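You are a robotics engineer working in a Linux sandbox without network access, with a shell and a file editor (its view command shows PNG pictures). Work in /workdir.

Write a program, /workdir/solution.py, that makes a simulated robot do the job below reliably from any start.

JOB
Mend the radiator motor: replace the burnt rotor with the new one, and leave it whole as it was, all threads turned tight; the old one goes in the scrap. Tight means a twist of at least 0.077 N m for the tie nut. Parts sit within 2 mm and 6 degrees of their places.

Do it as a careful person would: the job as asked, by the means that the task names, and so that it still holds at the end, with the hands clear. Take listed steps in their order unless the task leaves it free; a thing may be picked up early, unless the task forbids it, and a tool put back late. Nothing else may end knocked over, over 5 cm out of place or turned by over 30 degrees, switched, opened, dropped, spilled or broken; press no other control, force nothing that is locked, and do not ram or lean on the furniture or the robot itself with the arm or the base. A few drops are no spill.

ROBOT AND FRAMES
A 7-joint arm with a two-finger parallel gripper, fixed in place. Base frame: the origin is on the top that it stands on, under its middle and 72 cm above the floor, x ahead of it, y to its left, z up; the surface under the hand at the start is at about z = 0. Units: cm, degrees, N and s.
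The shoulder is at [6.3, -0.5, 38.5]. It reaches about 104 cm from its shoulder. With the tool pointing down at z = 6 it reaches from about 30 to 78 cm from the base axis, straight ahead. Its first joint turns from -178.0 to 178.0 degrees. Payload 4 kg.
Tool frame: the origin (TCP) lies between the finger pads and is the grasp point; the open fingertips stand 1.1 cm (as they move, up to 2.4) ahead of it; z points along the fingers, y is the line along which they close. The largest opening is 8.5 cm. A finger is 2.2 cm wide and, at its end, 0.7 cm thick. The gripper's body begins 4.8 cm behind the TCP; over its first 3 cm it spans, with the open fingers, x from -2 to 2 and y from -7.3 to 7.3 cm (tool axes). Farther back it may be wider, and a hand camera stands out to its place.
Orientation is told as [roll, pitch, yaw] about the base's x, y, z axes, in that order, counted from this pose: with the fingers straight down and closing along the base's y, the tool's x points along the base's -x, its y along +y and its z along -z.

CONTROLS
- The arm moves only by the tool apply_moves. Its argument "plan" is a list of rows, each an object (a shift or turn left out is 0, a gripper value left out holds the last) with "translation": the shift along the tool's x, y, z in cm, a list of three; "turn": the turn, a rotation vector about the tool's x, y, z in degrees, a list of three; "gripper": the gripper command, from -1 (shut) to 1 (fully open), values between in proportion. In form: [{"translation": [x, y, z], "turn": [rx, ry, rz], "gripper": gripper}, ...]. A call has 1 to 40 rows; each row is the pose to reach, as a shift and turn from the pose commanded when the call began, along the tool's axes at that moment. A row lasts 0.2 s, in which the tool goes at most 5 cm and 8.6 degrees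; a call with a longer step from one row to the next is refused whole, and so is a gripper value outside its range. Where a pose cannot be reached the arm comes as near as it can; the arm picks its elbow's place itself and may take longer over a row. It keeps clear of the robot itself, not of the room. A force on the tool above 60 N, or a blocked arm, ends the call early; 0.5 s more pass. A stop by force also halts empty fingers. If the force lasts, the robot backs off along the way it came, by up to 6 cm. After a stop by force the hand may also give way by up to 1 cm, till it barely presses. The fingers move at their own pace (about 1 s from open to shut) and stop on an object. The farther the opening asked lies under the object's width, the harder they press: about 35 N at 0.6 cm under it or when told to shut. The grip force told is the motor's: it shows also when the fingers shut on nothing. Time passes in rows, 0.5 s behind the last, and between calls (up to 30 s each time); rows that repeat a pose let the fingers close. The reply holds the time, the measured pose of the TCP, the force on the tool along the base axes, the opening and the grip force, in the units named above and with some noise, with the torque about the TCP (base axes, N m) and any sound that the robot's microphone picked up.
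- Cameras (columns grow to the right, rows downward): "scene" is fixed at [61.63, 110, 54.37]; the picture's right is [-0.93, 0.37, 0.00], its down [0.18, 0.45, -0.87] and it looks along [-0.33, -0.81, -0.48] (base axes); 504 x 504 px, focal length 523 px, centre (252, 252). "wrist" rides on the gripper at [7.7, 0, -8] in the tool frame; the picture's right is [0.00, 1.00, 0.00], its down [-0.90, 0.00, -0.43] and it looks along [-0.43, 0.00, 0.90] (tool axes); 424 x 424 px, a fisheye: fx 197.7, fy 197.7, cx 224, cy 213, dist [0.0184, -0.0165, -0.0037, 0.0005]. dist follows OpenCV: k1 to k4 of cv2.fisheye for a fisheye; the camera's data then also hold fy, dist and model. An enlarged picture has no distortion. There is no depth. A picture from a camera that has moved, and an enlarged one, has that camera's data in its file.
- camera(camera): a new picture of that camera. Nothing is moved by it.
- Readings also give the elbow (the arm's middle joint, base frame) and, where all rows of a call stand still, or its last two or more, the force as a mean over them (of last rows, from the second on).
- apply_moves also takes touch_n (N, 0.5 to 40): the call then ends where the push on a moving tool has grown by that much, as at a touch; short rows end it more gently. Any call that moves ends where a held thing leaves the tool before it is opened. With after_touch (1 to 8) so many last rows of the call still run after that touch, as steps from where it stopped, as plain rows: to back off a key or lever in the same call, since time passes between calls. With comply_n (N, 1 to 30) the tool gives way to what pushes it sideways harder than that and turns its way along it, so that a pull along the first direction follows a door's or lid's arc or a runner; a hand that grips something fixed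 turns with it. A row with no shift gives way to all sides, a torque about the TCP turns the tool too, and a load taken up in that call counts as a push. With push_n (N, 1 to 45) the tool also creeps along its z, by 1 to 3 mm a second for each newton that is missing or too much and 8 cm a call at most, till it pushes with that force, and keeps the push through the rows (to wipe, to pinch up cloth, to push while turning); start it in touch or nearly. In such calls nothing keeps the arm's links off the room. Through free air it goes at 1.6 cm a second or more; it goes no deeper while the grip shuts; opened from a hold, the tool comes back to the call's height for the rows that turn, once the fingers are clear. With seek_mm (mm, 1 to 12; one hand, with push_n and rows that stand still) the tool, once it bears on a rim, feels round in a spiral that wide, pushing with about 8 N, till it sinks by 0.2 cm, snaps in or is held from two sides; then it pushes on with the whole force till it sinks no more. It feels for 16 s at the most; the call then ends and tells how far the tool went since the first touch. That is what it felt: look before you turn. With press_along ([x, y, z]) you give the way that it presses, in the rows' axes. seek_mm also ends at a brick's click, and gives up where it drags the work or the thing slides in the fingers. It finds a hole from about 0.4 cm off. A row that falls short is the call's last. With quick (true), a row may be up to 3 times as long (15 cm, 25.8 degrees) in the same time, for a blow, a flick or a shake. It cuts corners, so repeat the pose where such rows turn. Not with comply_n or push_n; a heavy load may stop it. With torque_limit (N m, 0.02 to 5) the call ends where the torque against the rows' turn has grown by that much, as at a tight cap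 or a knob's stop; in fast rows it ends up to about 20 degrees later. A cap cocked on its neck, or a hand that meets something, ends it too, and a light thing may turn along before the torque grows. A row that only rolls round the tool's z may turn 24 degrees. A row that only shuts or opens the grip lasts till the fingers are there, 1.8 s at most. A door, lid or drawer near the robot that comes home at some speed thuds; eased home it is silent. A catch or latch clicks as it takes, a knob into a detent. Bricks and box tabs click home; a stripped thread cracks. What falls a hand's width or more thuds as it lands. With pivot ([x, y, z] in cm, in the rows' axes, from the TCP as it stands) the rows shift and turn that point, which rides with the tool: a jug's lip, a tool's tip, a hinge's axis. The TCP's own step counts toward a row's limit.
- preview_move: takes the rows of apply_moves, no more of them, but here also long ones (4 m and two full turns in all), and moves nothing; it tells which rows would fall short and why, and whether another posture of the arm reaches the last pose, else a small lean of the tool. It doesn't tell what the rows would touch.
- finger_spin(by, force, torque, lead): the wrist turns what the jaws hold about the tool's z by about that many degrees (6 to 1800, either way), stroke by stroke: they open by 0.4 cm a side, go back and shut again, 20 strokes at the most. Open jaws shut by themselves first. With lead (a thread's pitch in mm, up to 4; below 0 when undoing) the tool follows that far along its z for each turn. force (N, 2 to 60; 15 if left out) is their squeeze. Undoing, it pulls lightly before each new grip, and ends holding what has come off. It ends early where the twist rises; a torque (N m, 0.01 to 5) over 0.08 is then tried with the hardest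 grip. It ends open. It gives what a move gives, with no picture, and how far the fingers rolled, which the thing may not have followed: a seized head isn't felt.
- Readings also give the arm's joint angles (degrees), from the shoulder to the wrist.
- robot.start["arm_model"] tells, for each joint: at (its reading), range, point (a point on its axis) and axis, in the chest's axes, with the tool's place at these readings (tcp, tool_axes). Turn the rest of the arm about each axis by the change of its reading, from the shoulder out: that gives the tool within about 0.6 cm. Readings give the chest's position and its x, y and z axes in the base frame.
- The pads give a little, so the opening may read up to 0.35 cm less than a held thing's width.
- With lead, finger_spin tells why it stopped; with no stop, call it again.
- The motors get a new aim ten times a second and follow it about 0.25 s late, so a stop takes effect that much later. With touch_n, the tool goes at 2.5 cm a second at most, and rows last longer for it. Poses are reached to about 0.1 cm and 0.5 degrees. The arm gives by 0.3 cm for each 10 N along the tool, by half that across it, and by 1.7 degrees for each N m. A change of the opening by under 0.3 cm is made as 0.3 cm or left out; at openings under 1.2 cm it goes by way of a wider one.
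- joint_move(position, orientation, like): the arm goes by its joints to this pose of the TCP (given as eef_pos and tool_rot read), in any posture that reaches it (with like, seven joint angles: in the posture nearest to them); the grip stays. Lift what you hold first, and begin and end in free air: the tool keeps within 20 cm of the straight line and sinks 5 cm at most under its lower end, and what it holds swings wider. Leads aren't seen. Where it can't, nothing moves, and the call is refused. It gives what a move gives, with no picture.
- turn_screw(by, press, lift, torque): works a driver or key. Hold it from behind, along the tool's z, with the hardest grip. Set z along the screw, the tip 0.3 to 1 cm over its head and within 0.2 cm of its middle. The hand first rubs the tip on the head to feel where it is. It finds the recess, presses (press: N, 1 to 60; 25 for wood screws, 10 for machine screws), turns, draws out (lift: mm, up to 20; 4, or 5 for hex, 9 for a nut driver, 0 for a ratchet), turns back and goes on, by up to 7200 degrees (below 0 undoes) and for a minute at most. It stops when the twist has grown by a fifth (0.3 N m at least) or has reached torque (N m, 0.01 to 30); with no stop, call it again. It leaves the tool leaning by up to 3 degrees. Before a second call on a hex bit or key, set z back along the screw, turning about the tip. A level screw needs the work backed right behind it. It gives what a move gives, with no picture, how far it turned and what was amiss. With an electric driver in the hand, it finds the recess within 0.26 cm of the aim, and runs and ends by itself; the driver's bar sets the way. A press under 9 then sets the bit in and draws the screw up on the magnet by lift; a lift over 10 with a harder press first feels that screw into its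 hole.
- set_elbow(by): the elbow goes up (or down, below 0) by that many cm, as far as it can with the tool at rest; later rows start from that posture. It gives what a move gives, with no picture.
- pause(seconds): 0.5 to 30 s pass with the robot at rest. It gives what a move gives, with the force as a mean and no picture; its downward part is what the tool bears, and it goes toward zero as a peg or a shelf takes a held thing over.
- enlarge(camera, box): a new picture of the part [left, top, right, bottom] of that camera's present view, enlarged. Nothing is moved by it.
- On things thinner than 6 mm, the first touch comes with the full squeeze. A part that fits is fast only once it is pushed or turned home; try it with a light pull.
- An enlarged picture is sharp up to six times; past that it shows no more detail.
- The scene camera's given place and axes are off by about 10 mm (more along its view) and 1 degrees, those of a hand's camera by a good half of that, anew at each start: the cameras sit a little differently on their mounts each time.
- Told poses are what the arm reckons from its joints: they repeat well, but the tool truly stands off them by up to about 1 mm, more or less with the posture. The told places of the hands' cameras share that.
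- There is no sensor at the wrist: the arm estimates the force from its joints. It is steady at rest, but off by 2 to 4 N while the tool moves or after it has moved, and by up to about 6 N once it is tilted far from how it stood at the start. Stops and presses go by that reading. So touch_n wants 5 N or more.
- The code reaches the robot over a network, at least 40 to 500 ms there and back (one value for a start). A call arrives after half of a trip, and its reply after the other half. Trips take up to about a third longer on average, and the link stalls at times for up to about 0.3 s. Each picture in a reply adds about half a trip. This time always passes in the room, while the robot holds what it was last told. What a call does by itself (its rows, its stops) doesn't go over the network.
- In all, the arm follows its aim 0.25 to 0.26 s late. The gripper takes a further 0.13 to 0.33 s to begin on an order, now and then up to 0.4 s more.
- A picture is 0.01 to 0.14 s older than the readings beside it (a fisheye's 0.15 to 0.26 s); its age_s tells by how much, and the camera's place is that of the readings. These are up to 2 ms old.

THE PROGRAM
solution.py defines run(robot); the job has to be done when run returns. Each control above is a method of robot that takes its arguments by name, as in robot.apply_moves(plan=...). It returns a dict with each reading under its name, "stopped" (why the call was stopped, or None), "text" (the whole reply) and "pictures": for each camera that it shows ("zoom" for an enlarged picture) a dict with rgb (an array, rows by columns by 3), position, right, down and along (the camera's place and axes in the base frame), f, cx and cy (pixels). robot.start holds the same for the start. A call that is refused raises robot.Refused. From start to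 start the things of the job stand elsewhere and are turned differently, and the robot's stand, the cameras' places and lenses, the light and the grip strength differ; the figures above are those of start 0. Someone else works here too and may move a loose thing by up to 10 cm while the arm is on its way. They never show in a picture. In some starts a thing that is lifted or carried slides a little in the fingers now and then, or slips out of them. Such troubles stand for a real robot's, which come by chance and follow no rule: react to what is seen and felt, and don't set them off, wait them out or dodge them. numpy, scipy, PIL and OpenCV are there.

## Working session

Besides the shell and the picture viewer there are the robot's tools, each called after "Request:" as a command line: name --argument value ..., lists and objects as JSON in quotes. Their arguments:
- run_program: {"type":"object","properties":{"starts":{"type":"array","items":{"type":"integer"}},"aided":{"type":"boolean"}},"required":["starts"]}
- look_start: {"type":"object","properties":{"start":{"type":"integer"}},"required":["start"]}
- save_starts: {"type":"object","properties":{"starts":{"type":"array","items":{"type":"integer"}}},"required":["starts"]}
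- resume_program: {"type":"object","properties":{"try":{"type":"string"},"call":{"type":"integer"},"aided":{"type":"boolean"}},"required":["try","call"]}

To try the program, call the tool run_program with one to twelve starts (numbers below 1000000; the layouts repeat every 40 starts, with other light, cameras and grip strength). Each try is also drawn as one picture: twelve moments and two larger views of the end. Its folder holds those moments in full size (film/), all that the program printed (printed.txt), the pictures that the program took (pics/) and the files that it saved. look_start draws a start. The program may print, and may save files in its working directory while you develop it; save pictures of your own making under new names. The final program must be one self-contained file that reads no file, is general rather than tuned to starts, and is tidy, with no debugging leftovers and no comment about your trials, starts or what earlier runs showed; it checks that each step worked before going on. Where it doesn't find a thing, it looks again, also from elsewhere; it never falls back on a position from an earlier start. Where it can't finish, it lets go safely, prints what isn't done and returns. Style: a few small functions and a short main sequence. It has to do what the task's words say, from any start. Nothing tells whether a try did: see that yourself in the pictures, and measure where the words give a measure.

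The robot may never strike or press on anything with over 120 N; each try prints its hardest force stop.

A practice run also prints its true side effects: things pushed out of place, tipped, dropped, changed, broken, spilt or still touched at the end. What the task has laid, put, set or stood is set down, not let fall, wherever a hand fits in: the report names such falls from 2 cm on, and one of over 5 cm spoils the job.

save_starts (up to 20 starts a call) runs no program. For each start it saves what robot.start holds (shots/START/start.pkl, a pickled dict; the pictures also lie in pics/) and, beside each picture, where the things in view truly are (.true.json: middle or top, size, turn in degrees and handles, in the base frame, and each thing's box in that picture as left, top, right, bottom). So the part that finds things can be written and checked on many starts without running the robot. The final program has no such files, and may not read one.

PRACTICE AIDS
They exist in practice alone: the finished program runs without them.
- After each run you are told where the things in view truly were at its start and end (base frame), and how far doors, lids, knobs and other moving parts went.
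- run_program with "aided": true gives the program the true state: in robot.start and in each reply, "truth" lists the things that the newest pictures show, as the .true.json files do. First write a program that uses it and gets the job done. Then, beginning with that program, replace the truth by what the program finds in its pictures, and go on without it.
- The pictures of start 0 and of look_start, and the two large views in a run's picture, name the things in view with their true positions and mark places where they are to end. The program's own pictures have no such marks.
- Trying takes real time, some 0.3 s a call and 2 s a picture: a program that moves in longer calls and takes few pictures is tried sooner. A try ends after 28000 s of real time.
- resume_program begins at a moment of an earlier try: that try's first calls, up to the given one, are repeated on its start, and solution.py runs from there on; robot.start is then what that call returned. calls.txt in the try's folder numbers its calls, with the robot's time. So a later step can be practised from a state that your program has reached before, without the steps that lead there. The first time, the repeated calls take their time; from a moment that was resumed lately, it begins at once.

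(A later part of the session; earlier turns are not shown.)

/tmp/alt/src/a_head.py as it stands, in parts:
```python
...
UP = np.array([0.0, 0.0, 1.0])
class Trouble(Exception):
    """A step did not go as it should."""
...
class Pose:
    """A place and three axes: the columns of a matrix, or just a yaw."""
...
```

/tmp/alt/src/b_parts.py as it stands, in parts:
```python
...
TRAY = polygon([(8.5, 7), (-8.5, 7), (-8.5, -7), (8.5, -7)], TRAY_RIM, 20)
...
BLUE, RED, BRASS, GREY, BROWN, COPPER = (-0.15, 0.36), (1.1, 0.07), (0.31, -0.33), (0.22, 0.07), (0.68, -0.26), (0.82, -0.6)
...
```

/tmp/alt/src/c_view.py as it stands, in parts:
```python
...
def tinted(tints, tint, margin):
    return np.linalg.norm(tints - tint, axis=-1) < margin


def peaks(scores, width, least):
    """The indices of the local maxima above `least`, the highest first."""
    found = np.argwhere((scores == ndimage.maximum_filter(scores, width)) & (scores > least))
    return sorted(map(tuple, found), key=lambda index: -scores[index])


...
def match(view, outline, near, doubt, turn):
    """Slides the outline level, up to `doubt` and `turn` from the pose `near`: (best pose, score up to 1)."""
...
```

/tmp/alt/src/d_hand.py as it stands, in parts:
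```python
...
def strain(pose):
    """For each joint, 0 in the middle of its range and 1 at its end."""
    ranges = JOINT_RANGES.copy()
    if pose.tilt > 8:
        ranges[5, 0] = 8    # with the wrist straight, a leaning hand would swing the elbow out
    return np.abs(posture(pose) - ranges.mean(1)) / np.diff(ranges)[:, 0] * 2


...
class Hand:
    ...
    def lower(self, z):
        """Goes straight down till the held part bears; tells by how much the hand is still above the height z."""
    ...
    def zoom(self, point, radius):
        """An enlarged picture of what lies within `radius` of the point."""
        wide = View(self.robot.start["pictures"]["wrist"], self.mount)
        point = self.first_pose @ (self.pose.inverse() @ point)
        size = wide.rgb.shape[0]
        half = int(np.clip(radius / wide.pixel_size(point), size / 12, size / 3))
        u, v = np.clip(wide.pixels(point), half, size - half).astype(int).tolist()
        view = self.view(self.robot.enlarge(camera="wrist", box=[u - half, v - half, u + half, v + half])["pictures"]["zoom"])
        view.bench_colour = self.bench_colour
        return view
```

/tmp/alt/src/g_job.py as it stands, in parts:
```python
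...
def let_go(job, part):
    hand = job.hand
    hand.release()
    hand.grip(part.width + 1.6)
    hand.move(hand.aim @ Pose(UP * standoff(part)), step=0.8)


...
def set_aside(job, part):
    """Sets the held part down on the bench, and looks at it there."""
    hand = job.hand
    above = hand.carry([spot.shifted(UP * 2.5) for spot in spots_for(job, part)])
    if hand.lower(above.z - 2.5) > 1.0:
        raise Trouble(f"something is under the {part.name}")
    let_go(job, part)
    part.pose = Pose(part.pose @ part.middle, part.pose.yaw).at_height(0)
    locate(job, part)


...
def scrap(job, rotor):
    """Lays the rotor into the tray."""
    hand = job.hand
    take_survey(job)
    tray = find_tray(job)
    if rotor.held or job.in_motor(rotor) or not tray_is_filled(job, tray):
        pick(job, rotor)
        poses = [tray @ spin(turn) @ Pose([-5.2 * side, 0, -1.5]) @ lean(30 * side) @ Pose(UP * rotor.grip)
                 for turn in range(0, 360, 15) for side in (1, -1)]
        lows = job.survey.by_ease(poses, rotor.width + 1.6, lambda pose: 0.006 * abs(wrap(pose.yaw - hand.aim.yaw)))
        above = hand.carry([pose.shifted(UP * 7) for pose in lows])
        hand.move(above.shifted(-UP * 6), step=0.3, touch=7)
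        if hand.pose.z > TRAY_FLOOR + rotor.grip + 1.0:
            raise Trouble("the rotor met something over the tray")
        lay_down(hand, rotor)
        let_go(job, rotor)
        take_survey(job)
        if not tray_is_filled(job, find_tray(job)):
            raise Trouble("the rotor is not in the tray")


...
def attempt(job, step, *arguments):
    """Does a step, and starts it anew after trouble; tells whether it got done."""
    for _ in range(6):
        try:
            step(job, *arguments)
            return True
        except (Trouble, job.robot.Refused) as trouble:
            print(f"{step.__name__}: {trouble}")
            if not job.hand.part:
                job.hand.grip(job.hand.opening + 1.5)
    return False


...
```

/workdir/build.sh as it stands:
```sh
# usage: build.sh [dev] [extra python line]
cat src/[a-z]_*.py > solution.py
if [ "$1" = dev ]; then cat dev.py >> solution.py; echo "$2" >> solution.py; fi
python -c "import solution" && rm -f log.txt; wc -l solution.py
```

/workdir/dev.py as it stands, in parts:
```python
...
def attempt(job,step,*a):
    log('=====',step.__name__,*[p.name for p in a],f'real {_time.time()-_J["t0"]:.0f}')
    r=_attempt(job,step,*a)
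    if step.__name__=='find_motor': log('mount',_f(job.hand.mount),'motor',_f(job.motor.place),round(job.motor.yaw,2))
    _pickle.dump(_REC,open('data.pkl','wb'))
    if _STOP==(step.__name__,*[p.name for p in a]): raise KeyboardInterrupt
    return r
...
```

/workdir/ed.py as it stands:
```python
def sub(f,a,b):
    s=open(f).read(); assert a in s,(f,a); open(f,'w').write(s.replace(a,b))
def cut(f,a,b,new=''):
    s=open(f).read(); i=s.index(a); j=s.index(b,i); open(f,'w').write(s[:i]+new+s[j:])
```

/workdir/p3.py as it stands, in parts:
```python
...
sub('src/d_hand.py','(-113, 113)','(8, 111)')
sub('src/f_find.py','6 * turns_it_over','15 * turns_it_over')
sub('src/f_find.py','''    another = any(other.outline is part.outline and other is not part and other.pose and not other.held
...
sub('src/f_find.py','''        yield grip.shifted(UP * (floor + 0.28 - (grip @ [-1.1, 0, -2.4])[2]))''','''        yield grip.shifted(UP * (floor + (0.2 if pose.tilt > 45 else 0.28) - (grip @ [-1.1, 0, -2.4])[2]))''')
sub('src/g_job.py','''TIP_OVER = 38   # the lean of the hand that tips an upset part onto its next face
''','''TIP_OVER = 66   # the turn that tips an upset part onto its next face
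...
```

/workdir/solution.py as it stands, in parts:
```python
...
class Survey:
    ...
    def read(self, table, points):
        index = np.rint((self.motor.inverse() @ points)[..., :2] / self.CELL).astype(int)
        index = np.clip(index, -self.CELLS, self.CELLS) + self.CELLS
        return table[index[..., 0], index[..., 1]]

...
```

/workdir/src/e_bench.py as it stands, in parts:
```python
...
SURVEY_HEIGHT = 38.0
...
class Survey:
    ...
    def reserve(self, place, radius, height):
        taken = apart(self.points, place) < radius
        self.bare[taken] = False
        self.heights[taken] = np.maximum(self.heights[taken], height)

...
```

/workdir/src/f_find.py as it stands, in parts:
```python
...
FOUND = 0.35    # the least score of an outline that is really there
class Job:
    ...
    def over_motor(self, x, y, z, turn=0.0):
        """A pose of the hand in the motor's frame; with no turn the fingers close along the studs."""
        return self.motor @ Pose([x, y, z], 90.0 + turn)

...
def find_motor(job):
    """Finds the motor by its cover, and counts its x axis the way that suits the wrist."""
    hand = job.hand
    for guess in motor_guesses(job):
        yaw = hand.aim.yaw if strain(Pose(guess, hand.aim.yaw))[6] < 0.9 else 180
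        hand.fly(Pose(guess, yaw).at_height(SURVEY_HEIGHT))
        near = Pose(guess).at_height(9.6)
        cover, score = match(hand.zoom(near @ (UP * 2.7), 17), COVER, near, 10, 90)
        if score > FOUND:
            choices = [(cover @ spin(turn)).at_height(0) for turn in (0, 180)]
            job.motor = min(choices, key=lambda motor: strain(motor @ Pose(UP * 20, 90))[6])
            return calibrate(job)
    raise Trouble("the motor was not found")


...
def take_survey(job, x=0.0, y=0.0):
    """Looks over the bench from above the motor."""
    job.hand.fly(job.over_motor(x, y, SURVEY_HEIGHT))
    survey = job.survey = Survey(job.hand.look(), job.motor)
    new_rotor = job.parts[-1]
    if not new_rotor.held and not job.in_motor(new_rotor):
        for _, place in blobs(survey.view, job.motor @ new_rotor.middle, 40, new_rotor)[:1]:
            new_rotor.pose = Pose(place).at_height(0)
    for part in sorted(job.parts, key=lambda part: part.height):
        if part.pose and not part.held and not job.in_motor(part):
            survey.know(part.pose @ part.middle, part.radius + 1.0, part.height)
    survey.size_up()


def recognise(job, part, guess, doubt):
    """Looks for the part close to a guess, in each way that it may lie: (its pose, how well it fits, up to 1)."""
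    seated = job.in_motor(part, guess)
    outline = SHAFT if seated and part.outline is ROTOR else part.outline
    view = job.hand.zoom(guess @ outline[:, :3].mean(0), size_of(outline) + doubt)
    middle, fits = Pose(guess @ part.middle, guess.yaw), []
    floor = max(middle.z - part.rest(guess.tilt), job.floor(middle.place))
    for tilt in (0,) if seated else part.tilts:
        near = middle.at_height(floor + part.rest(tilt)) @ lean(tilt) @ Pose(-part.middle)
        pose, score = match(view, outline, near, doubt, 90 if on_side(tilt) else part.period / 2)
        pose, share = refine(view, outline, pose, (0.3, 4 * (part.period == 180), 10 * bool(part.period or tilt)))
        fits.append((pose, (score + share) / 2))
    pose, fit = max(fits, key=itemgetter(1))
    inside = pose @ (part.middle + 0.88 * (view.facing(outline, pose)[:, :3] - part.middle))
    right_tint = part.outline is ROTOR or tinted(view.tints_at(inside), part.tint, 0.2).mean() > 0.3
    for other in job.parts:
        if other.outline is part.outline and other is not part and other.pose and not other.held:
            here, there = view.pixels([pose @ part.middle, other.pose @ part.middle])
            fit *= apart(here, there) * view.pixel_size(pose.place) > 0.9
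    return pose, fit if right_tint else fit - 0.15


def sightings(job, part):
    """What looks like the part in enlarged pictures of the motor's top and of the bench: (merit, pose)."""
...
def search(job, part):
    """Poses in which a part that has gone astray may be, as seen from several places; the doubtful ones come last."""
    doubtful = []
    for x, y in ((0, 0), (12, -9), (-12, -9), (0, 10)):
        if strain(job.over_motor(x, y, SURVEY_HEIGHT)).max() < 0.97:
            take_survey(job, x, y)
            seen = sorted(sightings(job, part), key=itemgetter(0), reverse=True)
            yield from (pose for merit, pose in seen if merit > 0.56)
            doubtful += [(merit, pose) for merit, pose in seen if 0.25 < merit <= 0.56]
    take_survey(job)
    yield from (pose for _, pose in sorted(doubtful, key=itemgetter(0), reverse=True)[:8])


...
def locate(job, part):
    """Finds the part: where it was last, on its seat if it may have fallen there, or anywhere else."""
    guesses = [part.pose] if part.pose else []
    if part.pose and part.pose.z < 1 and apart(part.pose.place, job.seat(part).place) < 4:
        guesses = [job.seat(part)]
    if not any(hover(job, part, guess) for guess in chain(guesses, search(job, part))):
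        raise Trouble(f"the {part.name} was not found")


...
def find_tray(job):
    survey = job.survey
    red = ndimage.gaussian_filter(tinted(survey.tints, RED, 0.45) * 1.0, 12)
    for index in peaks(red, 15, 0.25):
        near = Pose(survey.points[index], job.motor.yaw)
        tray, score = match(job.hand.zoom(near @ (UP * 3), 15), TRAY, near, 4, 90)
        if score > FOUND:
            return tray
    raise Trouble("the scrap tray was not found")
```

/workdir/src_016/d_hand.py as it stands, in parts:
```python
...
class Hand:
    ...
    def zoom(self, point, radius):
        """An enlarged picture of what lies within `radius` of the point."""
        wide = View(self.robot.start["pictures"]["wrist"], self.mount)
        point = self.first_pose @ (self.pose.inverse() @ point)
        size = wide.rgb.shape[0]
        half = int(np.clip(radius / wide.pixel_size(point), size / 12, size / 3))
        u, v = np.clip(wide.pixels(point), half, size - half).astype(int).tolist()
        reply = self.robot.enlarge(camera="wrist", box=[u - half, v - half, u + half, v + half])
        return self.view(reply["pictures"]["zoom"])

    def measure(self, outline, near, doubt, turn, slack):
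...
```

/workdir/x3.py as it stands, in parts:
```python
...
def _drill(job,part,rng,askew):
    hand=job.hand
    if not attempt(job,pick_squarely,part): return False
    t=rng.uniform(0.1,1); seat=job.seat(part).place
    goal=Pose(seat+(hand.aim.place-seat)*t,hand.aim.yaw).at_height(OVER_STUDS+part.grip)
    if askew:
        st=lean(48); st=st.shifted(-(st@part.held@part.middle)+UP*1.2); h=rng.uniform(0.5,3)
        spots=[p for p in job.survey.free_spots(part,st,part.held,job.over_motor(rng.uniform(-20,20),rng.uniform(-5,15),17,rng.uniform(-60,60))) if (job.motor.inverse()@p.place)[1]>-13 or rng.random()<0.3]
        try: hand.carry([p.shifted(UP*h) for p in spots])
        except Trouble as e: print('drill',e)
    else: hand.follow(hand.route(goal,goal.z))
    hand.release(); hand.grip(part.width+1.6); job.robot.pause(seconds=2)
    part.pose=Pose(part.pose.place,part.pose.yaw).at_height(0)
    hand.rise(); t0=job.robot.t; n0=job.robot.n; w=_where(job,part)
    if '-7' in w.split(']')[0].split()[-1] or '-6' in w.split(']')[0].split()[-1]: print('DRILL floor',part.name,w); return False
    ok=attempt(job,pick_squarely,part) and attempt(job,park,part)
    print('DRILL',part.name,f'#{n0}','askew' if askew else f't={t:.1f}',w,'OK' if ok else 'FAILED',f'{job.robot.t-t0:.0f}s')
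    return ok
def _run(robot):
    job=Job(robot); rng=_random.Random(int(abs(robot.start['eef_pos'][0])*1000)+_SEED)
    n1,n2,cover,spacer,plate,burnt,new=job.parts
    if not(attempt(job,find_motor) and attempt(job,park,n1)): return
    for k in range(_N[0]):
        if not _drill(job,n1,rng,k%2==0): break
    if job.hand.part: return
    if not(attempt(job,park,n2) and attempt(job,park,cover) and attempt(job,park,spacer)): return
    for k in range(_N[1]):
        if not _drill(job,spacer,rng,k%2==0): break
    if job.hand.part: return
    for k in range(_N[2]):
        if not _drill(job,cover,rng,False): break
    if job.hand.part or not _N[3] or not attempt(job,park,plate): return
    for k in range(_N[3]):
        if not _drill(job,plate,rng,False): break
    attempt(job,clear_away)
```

```bash
cd /workdir && python - <<'E'
from ed import *
f='src/f_find.py'
sub(f,'''def recognise(job, part, guess, doubt):''','''def surveys(job):
    """Looks over the bench from one place after another."""
    for x, y in ((0, 0), (12, -9), (-12, -9), (0, 10)):
        if strain(job.over_motor(x, y, SURVEY_HEIGHT)).max() < 0.97:
            take_survey(job, x, y)
            yield job.survey


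def recognise(job, part, guess, doubt):''')
cut(f,"    for x, y in ((0, 0), (12, -9), (-12, -9), (0, 10)):\n        if strain(job.over_motor(x, y, SURVEY_HEIGHT)).max() < 0.97:\n            take_survey(job, x, y)\n            seen","    take_survey(job)\n    yield from (pose for _, pose",
'''    for _ in surveys(job):
        seen = sorted(sightings(job, part), key=itemgetter(0), reverse=True)
        yield from (pose for merit, pose in seen if merit > 0.56)
        doubtful += [(merit, pose) for merit, pose in seen if 0.25 < merit <= 0.56]
''')
cut(f,"    survey = job.survey\n    red =",'    raise Trouble("the scrap tray','''    for survey in surveys(job):
        red = ndimage.gaussian_filter(tinted(survey.tints, RED, 0.45) * 1.0, 12)
        for index in peaks(red, 15, 0.25):
            near = Pose(survey.points[index], job.motor.yaw)
            tray, score = match(job.hand.zoom(near @ (UP * 3), 15), TRAY, near, 4, 90)
            if score > FOUND:
                return tray
''')
g='src/g_job.py'
sub(g,"    hand = job.hand\n    take_survey(job)\n    tray = find_tray(job)\n","    hand, tray = job.hand, find_tray(job)\n")
sub(g,"        let_go(job, rotor)\n        take_survey(job)\n","        let_go(job, rotor)\n")
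sub(g,'''    if hand.lower(above.z - 2.5) > 1.0:
''','''    if hand.lower(above.z - 2.5) > 1.0:
        job.survey.reserve(hand.pose @ part.held.place, part.radius + 1.0, hand.pose.z - part.grip)
''')
sub(g,"except (Trouble, job.robot.Refused) as trouble:","except (Trouble, ValueError, job.robot.Refused) as trouble:")
E
diff -r src_032 src | head -120; awk 'length>125{print FILENAME": "FNR": "length}' src/*.py
```

```text
diff -r src_032/e_bench.py src/e_bench.py
5c5,6
< MOTOR_COLUMNS = ((0, 4.6, 12.3), (0, 1.0, 13.8), (5.2, 2.8, 4.5), (4.5, 1.8, 12.3), (STUD_X, 0.4, STUD_TOP))  # x, r, top
---
> VICE_BLOCKS = ((6.1, 3.1, 3.3), (6.2, 1.8, 5.3))    # half length, half width, top
> MOTOR_COLUMNS = ((0, 4.6, 12.3), (0, 1.5, 13.8), (4.5, 1.8, 12.3), (STUD_X, 0.9, STUD_TOP))     # x, r, top
24a26,27
>         for *reach, top in VICE_BLOCKS:
>             self.heights[(np.abs(grid(self.CELLS, self.CELL))[..., :2] < reach).all(-1)] = top
74,76c77,80
<                 crowding = 0.05 * self.depths(self.heights, filled).sum() + 3 * self.depths(self.motor_heights, filled).max()
<                 contact = np.clip(self.read(self.heights, filled) - filled[:, 2], 0, 1).max()
<                 costs[pose] = crowding + 3 * contact + (strains ** 4).sum() + 3 * (strains[6] > 0.9) + cost(pose)
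---
>                 crowding = 0.05 * self.depths(self.heights, filled).sum() + 2 * self.depths(self.motor_heights, filled).max()
>                 contact = sum(weight * np.clip(self.read(heights, filled) - filled[:, 2], 0, 1).max()
>                               for weight, heights in ((3, self.heights), (10, self.motor_heights)))
>                 costs[pose] = crowding + contact + (strains ** 4).sum() + 3 * (strains[6] > 0.9) + cost(pose)
diff -r src_032/f_find.py src/f_find.py
102a103,110
> def surveys(job):
>     """Looks over the bench from one place after another."""
>     for x, y in ((0, 0), (12, -9), (-12, -9), (0, 10)):
>         if strain(job.over_motor(x, y, SURVEY_HEIGHT)).max() < 0.97:
>             take_survey(job, x, y)
>             yield job.survey
> 
> 
141,146c149,152
<     for x, y in ((0, 0), (12, -9), (-12, -9), (0, 10)):
<         if strain(job.over_motor(x, y, SURVEY_HEIGHT)).max() < 0.97:
<             take_survey(job, x, y)
<             seen = sorted(sightings(job, part), key=itemgetter(0), reverse=True)
<             yield from (pose for merit, pose in seen if merit > 0.56)
<             doubtful += [(merit, pose) for merit, pose in seen if 0.25 < merit <= 0.56]
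---
>     for _ in surveys(job):
>         seen = sorted(sightings(job, part), key=itemgetter(0), reverse=True)
>         yield from (pose for merit, pose in seen if merit > 0.56)
>         doubtful += [(merit, pose) for merit, pose in seen if 0.25 < merit <= 0.56]
156a163
>         by_corners = part.outline is NUT and not on_side(pose.tilt) and abs(wrap(grip.yaw - pose.yaw - 90, 60)) > 10
158c165
<         return 0.25 * slant + 0.006 * abs(wrap(grip.yaw - yaw)) + 15 * turns_it_over + 20 * bumps
---
>         return 0.25 * slant + 0.006 * abs(wrap(grip.yaw - yaw)) + 4 * by_corners + 15 * turns_it_over + 20 * bumps
175c182
<     first, step = (bearing(pose.axes[:, 2]), 180) if on_side(pose.tilt) else (pose.yaw + 90, int(part.period) or 20)
---
>     first, step = (bearing(pose.axes[:, 2]), 180) if on_side(pose.tilt) else (pose.yaw + 90, 20)
229,235c236,242
<     survey = job.survey
<     red = ndimage.gaussian_filter(tinted(survey.tints, RED, 0.45) * 1.0, 12)
<     for index in peaks(red, 15, 0.25):
<         near = Pose(survey.points[index], job.motor.yaw)
<         tray, score = match(job.hand.zoom(near @ (UP * 3), 15), TRAY, near, 4, 90)
<         if score > FOUND:
<             return tray
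---
>     for survey in surveys(job):
>         red = ndimage.gaussian_filter(tinted(survey.tints, RED, 0.45) * 1.0, 12)
>         for index in peaks(red, 15, 0.25):
>             near = Pose(survey.points[index], job.motor.yaw)
>             tray, score = match(job.hand.zoom(near @ (UP * 3), 15), TRAY, near, 4, 90)
>             if score > FOUND:
>                 return tray
diff -r src_032/g_job.py src/g_job.py
88a89
>         job.survey.reserve(hand.pose @ part.held.place, part.radius + 1.0, hand.pose.z - part.grip)
122,124c123
<     hand = job.hand
<     take_survey(job)
<     tray = find_tray(job)
---
>     hand, tray = job.hand, find_tray(job)
136d134
<         take_survey(job)
214c212
<         except (Trouble, job.robot.Refused) as trouble:
---
>         except (Trouble, ValueError, job.robot.Refused) as trouble:
src/d_hand.py: 214: 126
```

```bash
cd /workdir && python - <<'E'
from ed import *
sub('src/d_hand.py','''        view = self.view(self.robot.enlarge(camera="wrist", box=[u - half, v - half, u + half, v + half])["pictures"]["zoom"])
''','''        reply = self.robot.enlarge(camera="wrist", box=[u - half, v - half, u + half, v + half])
        view = self.view(reply["pictures"]["zoom"])
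''')
s=open('x3.py').read().replace("t=rng.uniform(0.1,1)","t=rng.uniform(0.1,0.7)").replace("if not _drill(job,n1,rng,k%2==0): break","if not _drill(job,n1,rng,False): break").replace("if not(attempt(job,park,n2) and","if not _N[1]: return attempt(job,screw_on,n1)\n    if not(attempt(job,park,n2) and")
open('x5.py','w').write(s)
E
cat src/[a-z]_*.py dev.py x5.py > solution.py; echo "_SEED=3; _N=(5,0,0,0)" >> solution.py; python -c "import solution"; rm -f log.txt
```

```text
(no output)
```

Request:
run_program --starts '[0,4,9,10,18,20,23,39]' --aided true

```text
start 0: the program ran to its end; ended at 957 s after 1687 calls; force stops 0; side effects: none; picture: runs/034_start0/film.png
truly, at the start (base frame, cm): new rotor middle [29.2, 14.9, 5.5], turned 69.0 degrees; brush plate middle [28.0, 39.0, 10.1], turned 90.0 degrees; end cover middle [28.0, 39.0, 11.7], turned 90.0 degrees; tie nut middle [28.0, 33.3, 12.8], turned 90.0 degrees; tie nut middle [28.0, 44.7, 12.8], turned 90.0 degrees; scrap top [32.0, 63.0, 0.4], turned 90.0 degrees; old pulley middle [29.2, 14.9, 1.7], turned 69.0 degrees
truly, at the end (base frame, cm): new rotor middle [29.2, 14.9, 5.5], turned 69.0 degrees; brush plate middle [28.0, 39.0, 10.1], turned 90.0 degrees; end cover middle [28.0, 39.0, 11.7], turned 90.0 degrees; tie nut middle [28.0, 33.3, 12.8], turned 90.0 degrees; tie nut middle [26.3, 46.3, 1.3], turned -45.0 degrees; scrap top [32.0, 63.0, 0.4], turned 90.0 degrees; leaflet middle [6.7, 37.3, 13.3], turned 99.0 degrees; old pulley middle [29.2, 14.9, 1.7], turned 69.0 degrees; scrap tray middle [32.0, 63.0, 2.0], turned 90.0 degrees
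[368s #234] pick_squarely: the first tie nut was not found
[427s #366] pick_squarely: the first tie nut was not found
[479s #499] pick_squarely: the first tie nut was not found
[536s #630] pick_squarely: the first tie nut was not found
[602s #765] pick_squarely: the first tie nut was not found
[654s #897] pick_squarely: the first tie nut was not found
[656s #898] DRILL first tie nut #101 t=0.2 [7.3 1.7 1.3] t0 FAILED 329s
[711s #1029] screw_on: the first tie nut was not found
[778s #1164] screw_on: the first tie nut was not found
[828s #1295] screw_on: the first tie nut was not found
[870s #1424] screw_on: the first tie nut was not found
[912s #1555] screw_on: the first tie nut was not found
[955s #1686] screw_on: the first tie nut was not found

start 4: the program ran to its end; ended at 1642 s after 1941 calls; force stops 0; side effects: none; picture: runs/034_start4/film.png
truly, at the start (base frame, cm): new rotor middle [38.0, 32.5, 5.5], turned -54.0 degrees; brush plate middle [29.7, 39.6, 10.1], turned 45.0 degrees; end cover middle [29.7, 39.6, 11.7], turned 45.0 degrees; tie nut middle [25.7, 35.6, 12.8], turned 45.0 degrees; tie nut middle [33.7, 43.6, 12.8], turned 45.0 degrees; scrap top [49.5, 53.7, 0.4], turned 45.0 degrees; leaflet middle [5.6, 52.6, 13.3], turned 42.0 degrees; old pulley middle [15.6, 24.0, 1.7], turned 45.0 degrees
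truly, at the end (base frame, cm): new rotor middle [38.0, 32.5, 5.5], turned -54.0 degrees; brush plate middle [29.7, 39.6, 10.1], turned 45.0 degrees; end cover middle [29.7, 39.6, 11.7], turned 45.0 degrees; tie nut middle [33.7, 43.6, 12.8], turned 45.0 degrees; scrap top [49.9, 54.4, 0.4], turned 46.0 degrees; old pulley middle [15.6, 24.0, 1.7], turned 45.0 degrees; leaflet middle [5.6, 52.6, 13.3], turned 42.0 degrees
[438s #184] DRILL first tie nut #97 t=0.2 [13.7 2.3 0.6] t90 OK 116s
[548s #343] pick_squarely: the first tie nut was not found
[656s #491] pick_squarely: the first tie nut was not found
[758s #636] pick_squarely: the first tie nut was not found
[814s #765] pick_squarely: the arm did not reach its goal (it fell short)
[913s #908] pick_squarely: the first tie nut was not found
[999s #1051] pick_squarely: the first tie nut was not found
[1000s #1052] DRILL first tie nut #202 t=0.6 [-5.2 7.7 0.5] t0 FAILED 532s
[1114s #1203] screw_on: the first tie nut was not found
[1225s #1354] screw_on: the first tie nut was not found
[1322s #1496] screw_on: the first tie nut was not found
[1420s #1639] screw_on: the first tie nut was not found
[1540s #1787] screw_on: the first tie nut was not found
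[1640s #1934] screw_on: the first tie nut was not found

start 9: the program ran to its end; ended at 1518 s after 1926 calls; force stops 0; side effects: none; picture: runs/034_start9/film.png
truly, at the start (base frame, cm): new rotor middle [32.1, 19.2, 5.5], turned 64.0 degrees; brush plate middle [43.8, 32.5, 10.1], turned 45.0 degrees; end cover middle [43.8, 32.5, 11.7], turned 45.0 degrees; tie nut middle [39.8, 28.5, 12.8], turned 45.0 degrees; tie nut middle [47.9, 36.6, 12.8], turned 45.0 degrees; scrap top [63.6, 46.7, 0.4], turned 45.0 degrees; leaflet middle [18.6, 42.9, 13.3], turned 30.0 degrees; old pulley middle [32.1, 19.2, 1.7], turned 64.0 degrees
truly, at the end (base frame, cm): new rotor middle [32.1, 19.2, 5.5], turned 64.0 degrees; brush plate middle [43.8, 32.5, 10.1], turned 45.0 degrees; end cover middle [43.8, 32.5, 11.7], turned 45.0 degrees; tie nut middle [39.8, 28.5, 12.8], turned 45.0 degrees; tie nut middle [49.6, 34.5, 3.9], turned 71.0 degrees; scrap top [63.6, 46.7, 0.4], turned 45.0 degrees; old pulley middle [32.1, 19.2, 1.7], turned 64.0 degrees; leaflet middle [18.6, 42.9, 13.3], turned 30.0 degrees; scrap tray middle [63.6, 46.7, 2.0], turned 45.0 degrees; old pulley middle [50.9, 63.6, 1.7], turned 45.0 degrees
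[467s #210] DRILL first tie nut #97 t=0.2 [8.7 -5.5 1.3] t0 OK 123s
[620s #283] DRILL first tie nut #228 t=0.4 [6.2 -4.8 1.3] t0 OK 120s
[713s #433] pick_squarely: the first tie nut was not found
[778s #566] pick_squarely: the first tie nut was not found
[855s #704] pick_squarely: the first tie nut was not found
[924s #839] pick_squarely: the first tie nut was not found
[1005s #978] pick_squarely: the first tie nut was not found
[1074s #1112] pick_squarely: the first tie nut was not found
[1076s #1113] DRILL first tie nut #301 t=0.2 [5.3 -2.6 3.9] t0 FAILED 424s
[1138s #1243] screw_on: the first tie nut was not found
[1214s #1379] screw_on: the first tie nut was not found
[1283s #1513] screw_on: the first tie nut was not found
[1365s #1651] screw_on: the first tie nut was not found
[1437s #1787] screw_on: the first tie nut was not found
[1516s #1925] screw_on: the first tie nut was not found

start 10: the program ran to its end; ended at 1656 s after 1272 calls; force stops 0; side effects: none; picture: runs/034_start10/film.png
truly, at the start (base frame, cm): new rotor middle [34.0, 9.6, 5.5], turned 54.0 degrees; brush plate middle [58.0, 18.4, 10.1], turned 45.0 degrees; end cover middle [58.0, 18.4, 11.7], turned 45.0 degrees; tie nut middle [54.0, 14.4, 12.8], turned 45.0 degrees; tie nut middle [62.0, 22.4, 12.8], turned 45.0 degrees; scrap top [77.8, 32.5, 0.4], turned 45.0 degrees; leaflet middle [38.6, 49.6, 13.3], turned 43.0 degrees; old pulley middle [34.0, 9.6, 1.7], turned 54.0 degrees
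truly, at the end (base frame, cm): new rotor middle [34.0, 9.6, 5.5], turned 54.0 degrees; brush plate middle [58.0, 18.4, 10.1], turned 45.0 degrees; end cover middle [58.0, 18.4, 11.7], turned 45.0 degrees; tie nut middle [54.0, 14.4, 12.8], turned 45.0 degrees; tie nut middle [64.4, 19.3, 1.3], turned -122.0 degrees; scrap top [77.8, 32.5, 0.4], turned 45.0 degrees; scrap tray middle [77.8, 32.5, 2.0], turned 45.0 degrees; old pulley middle [34.0, 9.6, 1.7], turned 54.0 degrees; old pulley middle [65.1, 49.5, 1.7], turned 45.0 degrees; leaflet middle [38.6, 49.6, 13.3], turned 43.0 degrees
[481s #150] DRILL first tie nut #98 t=0.7 [6.0 -7.7 0.5] t0 OK 107s
[625s #252] DRILL first tie nut #168 t=0.1 [4.9 -1.4 12.9] t0 OK 105s
[743s #351] pick_squarely: the first tie nut was not found
[828s #434] pick_squarely: the first tie nut was not found
[907s #515] pick_squarely: the first tie nut was not found
[989s #599] pick_squarely: the first tie nut was not found
[1071s #682] pick_squarely: the first tie nut was not found
[1155s #768] pick_squarely: the first tie nut was not found
[1158s #769] DRILL first tie nut #270 t=0.3 [5.2 -3.9 1.3] t0 FAILED 492s
[1238s #853] screw_on: the first tie nut was not found
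[1320s #935] screw_on: the first tie nut was not found
[1404s #1019] screw_on: the first tie nut was not found
[1486s #1102] screw_on: the first tie nut was not found
[1569s #1186] screw_on: the first tie nut was not found
[1652s #1271] screw_on: the first tie nut was not found

start 18: the program ran to its end; ended at 750 s after 811 calls; force stops 0; side effects: fm nut1 on the floor; picture: runs/034_start18/film.png
truly, at the start (base frame, cm): new rotor middle [24.3, 35.8, 5.5], turned 72.0 degrees; brush plate middle [23.0, 54.0, 10.1], turned 90.0 degrees; end cover middle [23.0, 54.0, 11.7], turned 90.0 degrees; tie nut middle [23.0, 48.3, 12.8], turned 90.0 degrees; tie nut middle [23.0, 59.7, 12.8], turned 90.0 degrees; scrap top [27.0, 78.0, 0.4], turned 90.0 degrees; old pulley middle [24.3, 35.8, 1.7], turned 72.0 degrees
truly, at the end (base frame, cm): new rotor middle [24.3, 35.8, 5.5], turned 72.0 degrees; brush plate middle [23.0, 54.0, 10.1], turned 90.0 degrees; end cover middle [23.0, 54.0, 11.7], turned 90.0 degrees; tie nut middle [23.0, 48.3, 12.8], turned 90.0 degrees; scrap top [27.0, 78.0, 0.4], turned 90.0 degrees; leaflet middle [-2.0, 48.9, 13.3], turned 72.0 degrees; old pulley middle [24.3, 35.8, 1.7], turned 72.0 degrees; scrap tray middle [27.0, 78.0, 2.0], turned 90.0 degrees
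[482s #192] DRILL first tie nut #99 t=0.6 [5.4 -9.3 0.6] t90 OK 146s
[514s #211] DRILL floor first tie nut [-25.1 -68.2 -71.5] t0
[552s #310] screw_on: the first tie nut was not found
[591s #410] screw_on: the first tie nut was not found
[630s #511] screw_on: the first tie nut was not found
[670s #610] screw_on: the first tie nut was not found
[709s #710] screw_on: the first tie nut was not found
[748s #810] screw_on: the first tie nut was not found

start 20: the program ran to its end; ended at 1923 s after 841 calls; force stops 0; side effects: none; picture: runs/034_start20/film.png
truly, at the start (base frame, cm): new rotor middle [35.0, -16.4, 5.5], turned 26.0 degrees; brush plate middle [54.0, -18.0, 10.1], turned 0.0 degrees; end cover middle [54.0, -18.0, 11.7], turned 0.0 degrees; tie nut middle [48.3, -18.0, 12.8], turned 0.0 degrees; tie nut middle [59.7, -18.0, 12.8], turned 0.0 degrees; scrap top [78.0, -22.0, 0.4], turned 0.0 degrees
truly, at the end (base frame, cm): new rotor middle [35.0, -16.4, 5.5], turned 26.0 degrees; brush plate middle [54.0, -18.0, 10.1], turned 0.0 degrees; end cover middle [54.0, -18.0, 11.7], turned 0.0 degrees; tie nut middle [48.3, -18.0, 12.8], turned 0.0 degrees; tie nut middle [59.7, -18.0, 12.8], turned -90.0 degrees; scrap top [78.0, -22.0, 0.4], turned 0.0 degrees; leaflet middle [50.2, 7.9, 13.3], turned 10.0 degrees; scrap tray middle [78.0, -22.0, 2.0], turned 0.0 degrees; old pulley middle [35.0, -16.4, 1.7], turned 26.0 degrees; old pulley middle [81.0, -1.0, 1.7], turned 0.0 degrees
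[494s #151] DRILL first tie nut #99 t=0.4 [5.2 -5.3 1.3] t0 OK 125s
[784s #320] DRILL first tie nut #169 t=0.7 [-1.9 -7.4 0.5] t180 OK 250s
[1008s #476] DRILL first tie nut #338 t=0.7 [5.6 -8.5 0.5] t0 OK 186s
[1329s #618] DRILL first tie nut #494 t=0.7 [6.4 -10.0 0.7] t90 OK 281s
[1636s #787] DRILL first tie nut #636 t=0.2 [4.8 -8.4 0.5] t180 OK 269s

start 23: the program ran to its end; ended at 1608 s after 1511 calls; force stops 0; side effects: none; picture: runs/034_start23/film.png
truly, at the start (base frame, cm): new rotor middle [69.8, -27.8, 5.5], turned 149.0 degrees; brush plate middle [52.3, -19.8, 10.1], turned 135.0 degrees; end cover middle [52.3, -19.8, 11.7], turned 135.0 degrees; tie nut middle [56.4, -23.8, 12.8], turned 135.0 degrees; tie nut middle [48.3, -15.8, 12.8], turned 135.0 degrees; scrap top [38.2, 0.0, 0.4], turned 135.0 degrees; scrap tray middle [38.2, 0.0, 2.0], turned 135.0 degrees
truly, at the end (base frame, cm): new rotor middle [69.8, -27.8, 5.5], turned 149.0 degrees; brush plate middle [52.3, -19.8, 10.1], turned 135.0 degrees; end cover middle [52.3, -19.8, 11.7], turned 135.0 degrees; tie nut middle [56.4, -23.8, 12.8], turned 135.0 degrees; tie nut middle [52.9, -13.8, 1.3], turned -16.0 degrees; old pulley middle [69.8, -27.8, 1.7], turned 149.0 degrees; scrap tray middle [38.2, 0.0, 2.0], turned 135.0 degrees; leaflet middle [18.8, -38.5, 13.3], turned 142.0 degrees; old pulley middle [21.2, -12.7, 1.7], turned 135.0 degrees
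[454s #153] DRILL first tie nut #101 t=0.6 [5.7 -7.5 0.5] t0 OK 98s
[560s #274] pick_squarely: the first tie nut was not found
[659s #388] pick_squarely: the first tie nut was not found
[746s #497] pick_squarely: the first tie nut was not found
[851s #613] pick_squarely: the first tie nut was not found
[937s #722] pick_squarely: the first tie nut was not found
[1037s #839] pick_squarely: the first tie nut was not found
[1040s #840] DRILL first tie nut #171 t=0.4 [3.8 -4.7 1.3] t0 FAILED 550s
[1135s #957] screw_on: the first tie nut was not found
[1226s #1067] screw_on: the first tie nut was not found
[1319s #1174] screw_on: the first tie nut was not found
[1426s #1289] screw_on: the first tie nut was not found
[1511s #1399] screw_on: the first tie nut was not found
[1606s #1510] screw_on: the first tie nut was not found

start 39: the program ran to its end; ended at 980 s after 1492 calls; force stops 0; side effects: none; picture: runs/034_start39/film.png
truly, at the start (base frame, cm): new rotor middle [16.8, 30.3, 5.5], turned 25.0 degrees; brush plate middle [36.8, 39.6, 10.1], turned 45.0 degrees; end cover middle [36.8, 39.6, 11.7], turned 45.0 degrees; tie nut middle [32.7, 35.6, 12.8], turned 45.0 degrees; tie nut middle [40.8, 43.6, 12.8], turned 45.0 degrees; scrap top [56.6, 53.7, 0.4], turned 45.0 degrees
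truly, at the end (base frame, cm): new rotor middle [16.8, 30.3, 5.5], turned 25.0 degrees; brush plate middle [36.8, 39.6, 10.1], turned 45.0 degrees; end cover middle [36.8, 39.6, 11.7], turned 45.0 degrees; tie nut middle [28.9, 36.7, 1.4], turned -121.0 degrees; tie nut middle [40.8, 43.6, 12.8], turned 45.0 degrees; scrap top [56.6, 53.7, 0.4], turned 45.0 degrees; old pulley middle [16.8, 30.3, 1.7], turned 25.0 degrees; leaflet middle [5.1, 53.0, 13.3], turned 31.0 degrees; scrap tray middle [56.6, 53.7, 2.0], turned 45.0 degrees; old pulley middle [43.8, 70.7, 1.7], turned 45.0 degrees
[392s #218] pick_squarely: the hand can't get at the first tie nut
[447s #336] pick_squarely: the hand can't get at the first tie nut
[500s #450] pick_squarely: the hand can't get at the first tie nut
[554s #565] pick_squarely: the hand can't get at the first tie nut
[607s #680] pick_squarely: the hand can't get at the first tie nut
[662s #798] pick_squarely: the hand can't get at the first tie nut
[664s #799] DRILL first tie nut #99 t=0.2 [7.5 -3.6 1.4] t90 FAILED 329s
[715s #913] screw_on: the hand can't get at the first tie nut
[765s #1030] screw_on: the first tie nut was not found
[817s #1143] screw_on: the hand can't get at the first tie nut
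[871s #1258] screw_on: the hand can't get at the first tie nut
[924s #1374] screw_on: the hand can't get at the first tie nut
[978s #1491] screw_on: the hand can't get at the first tie nut
```

```bash
cd /workdir && for d in 027_start2 027_start4 030_start40 030_start73 024_start2 024_start11; do echo "== $d"; grep -B2 "PRINT.*left the fingers" runs/$d/log.txt | cut -c1-125 | head -3; awk '/left the fingers/{f=1} f&&/RECOG/&&$0~/fit 0\.[6-9]/{print; exit}' runs/$d/log.txt | cut -c1-100; done
```

```text
== 027_start2
#69 289s apply_ move<follow<carry m[8.84 -7.25 17.14] y138.8 t0.3 F[1 1 -1] w1.22 q[-2 103] 
#70 291s apply_ move<follow<carry m[10.42 -10.78 17.14] y88.6 t0.0 F[1 3 -2] w0.0 q[13 60] stopped in row 8: the held thing l
PRINT park: the first tie nut has left the fingers
   RECOG first tie nut fit 0.84 m[10.29 -11.01 -0.01] y-2.4 t0.0 tie nut err[-0.01 0.07 -0.01] dyaw0
== 027_start4
#68 271s apply_ move<follow<carry m[9.20 -10.80 5.23] y138.4 t0.1 F[1 -1 -0] w1.2 q[-3 100] 
#69 272s apply_ move<lower<set_aside m[9.18 -10.80 3.48] y138.4 t0.1 F[1 -1 0] w0.0 q[-2 100] stopped in row 5: the held thin
PRINT park: the first tie nut has left the fingers
   RECOG first tie nut fit 0.86 m[9.21 -10.93 -0.02] y48.4 t0.0 tie nut err[0.10 -0.15 -0.02] dyaw0.
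== 030_start40
#125 563s set_el follow<carry<set_aside m[-8.36 0.09 17.06] y-41.0 t0.2 F[-1 -1 -0] w1.18 q[-20 156]  out of reach, approache
#126 565s apply_ move<follow<carry m[-10.74 -0.05 17.12] y-87.1 t0.1 F[0 -0 -0] w0.0 q[-8 124] stopped in row 7: the held thi
PRINT park: the second tie nut has left the fingers
   RECOG second tie nut fit 0.84 m[-10.17 -0.16 0.03] y-165.1 t0.0 tie nut
== 030_start73
#67 289s apply_ move<follow<carry m[5.06 -6.08 17.02] y-100.8 t0.2 F[1 -1 -1] w1.2 q[5 103] 
#68 291s apply_ move<follow<carry m[4.78 -9.00 17.04] y-146.4 t0.1 F[0 -0 -1] w0.0 q[15 65] stopped in row 7: the held thing 
PRINT park: the first tie nut has left the fingers
   RECOG first tie nut fit 0.60 m[-7.69 0.96 1.31] y-129.7 t90.0 tie nut
== 024_start2
#356 930s apply_ move<follow<carry m[-4.05 12.84 17.14] y-19.7 t0.2 F[2 1 -3] w1.76 q[2 -25] 
#357 932s apply_ move<follow<carry m[-2.70 8.53 17.08] y16.6 t0.1 F[0 -0 -1] w0.0 q[-8 -2] stopped in row 6: the held thing l
PRINT fit: the spacer has left the fingers
   RECOG spacer fit 0.70 m[-2.37 10.54 -0.12] y-106.8 t0.0 white spacer err[0.04 0.10 -0.12] dyaw75.
== 024_start11
#185 706s apply_ move<pick<park m[-0.01 0.05 16.57] y90.1 t0.1 F[1 -1 -0] w5.0 q[-0 68] 
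#187 707s apply_ move<follow<carry m[0.01 0.05 16.58] y90.1 t0.1 F[0 -1 -0] w0.0 q[-0 68] stopped in row 1: the held thing le
PRINT park: the brush plate has left the fingers
   RECOG brush plate fit 0.87 m[-0.02 0.04 9.25] y0.5 t0.4 brush plate err[0.02 -0.03 -0.05] dyaw0.3
```

```bash
cd /workdir && python - <<'E'
from ed import *
sub('src/f_find.py','f"the {part.name} was not found")','f"the {part.name} was not found within reach")')
E
sh build.sh dev
```

```text
1307 solution.py
```

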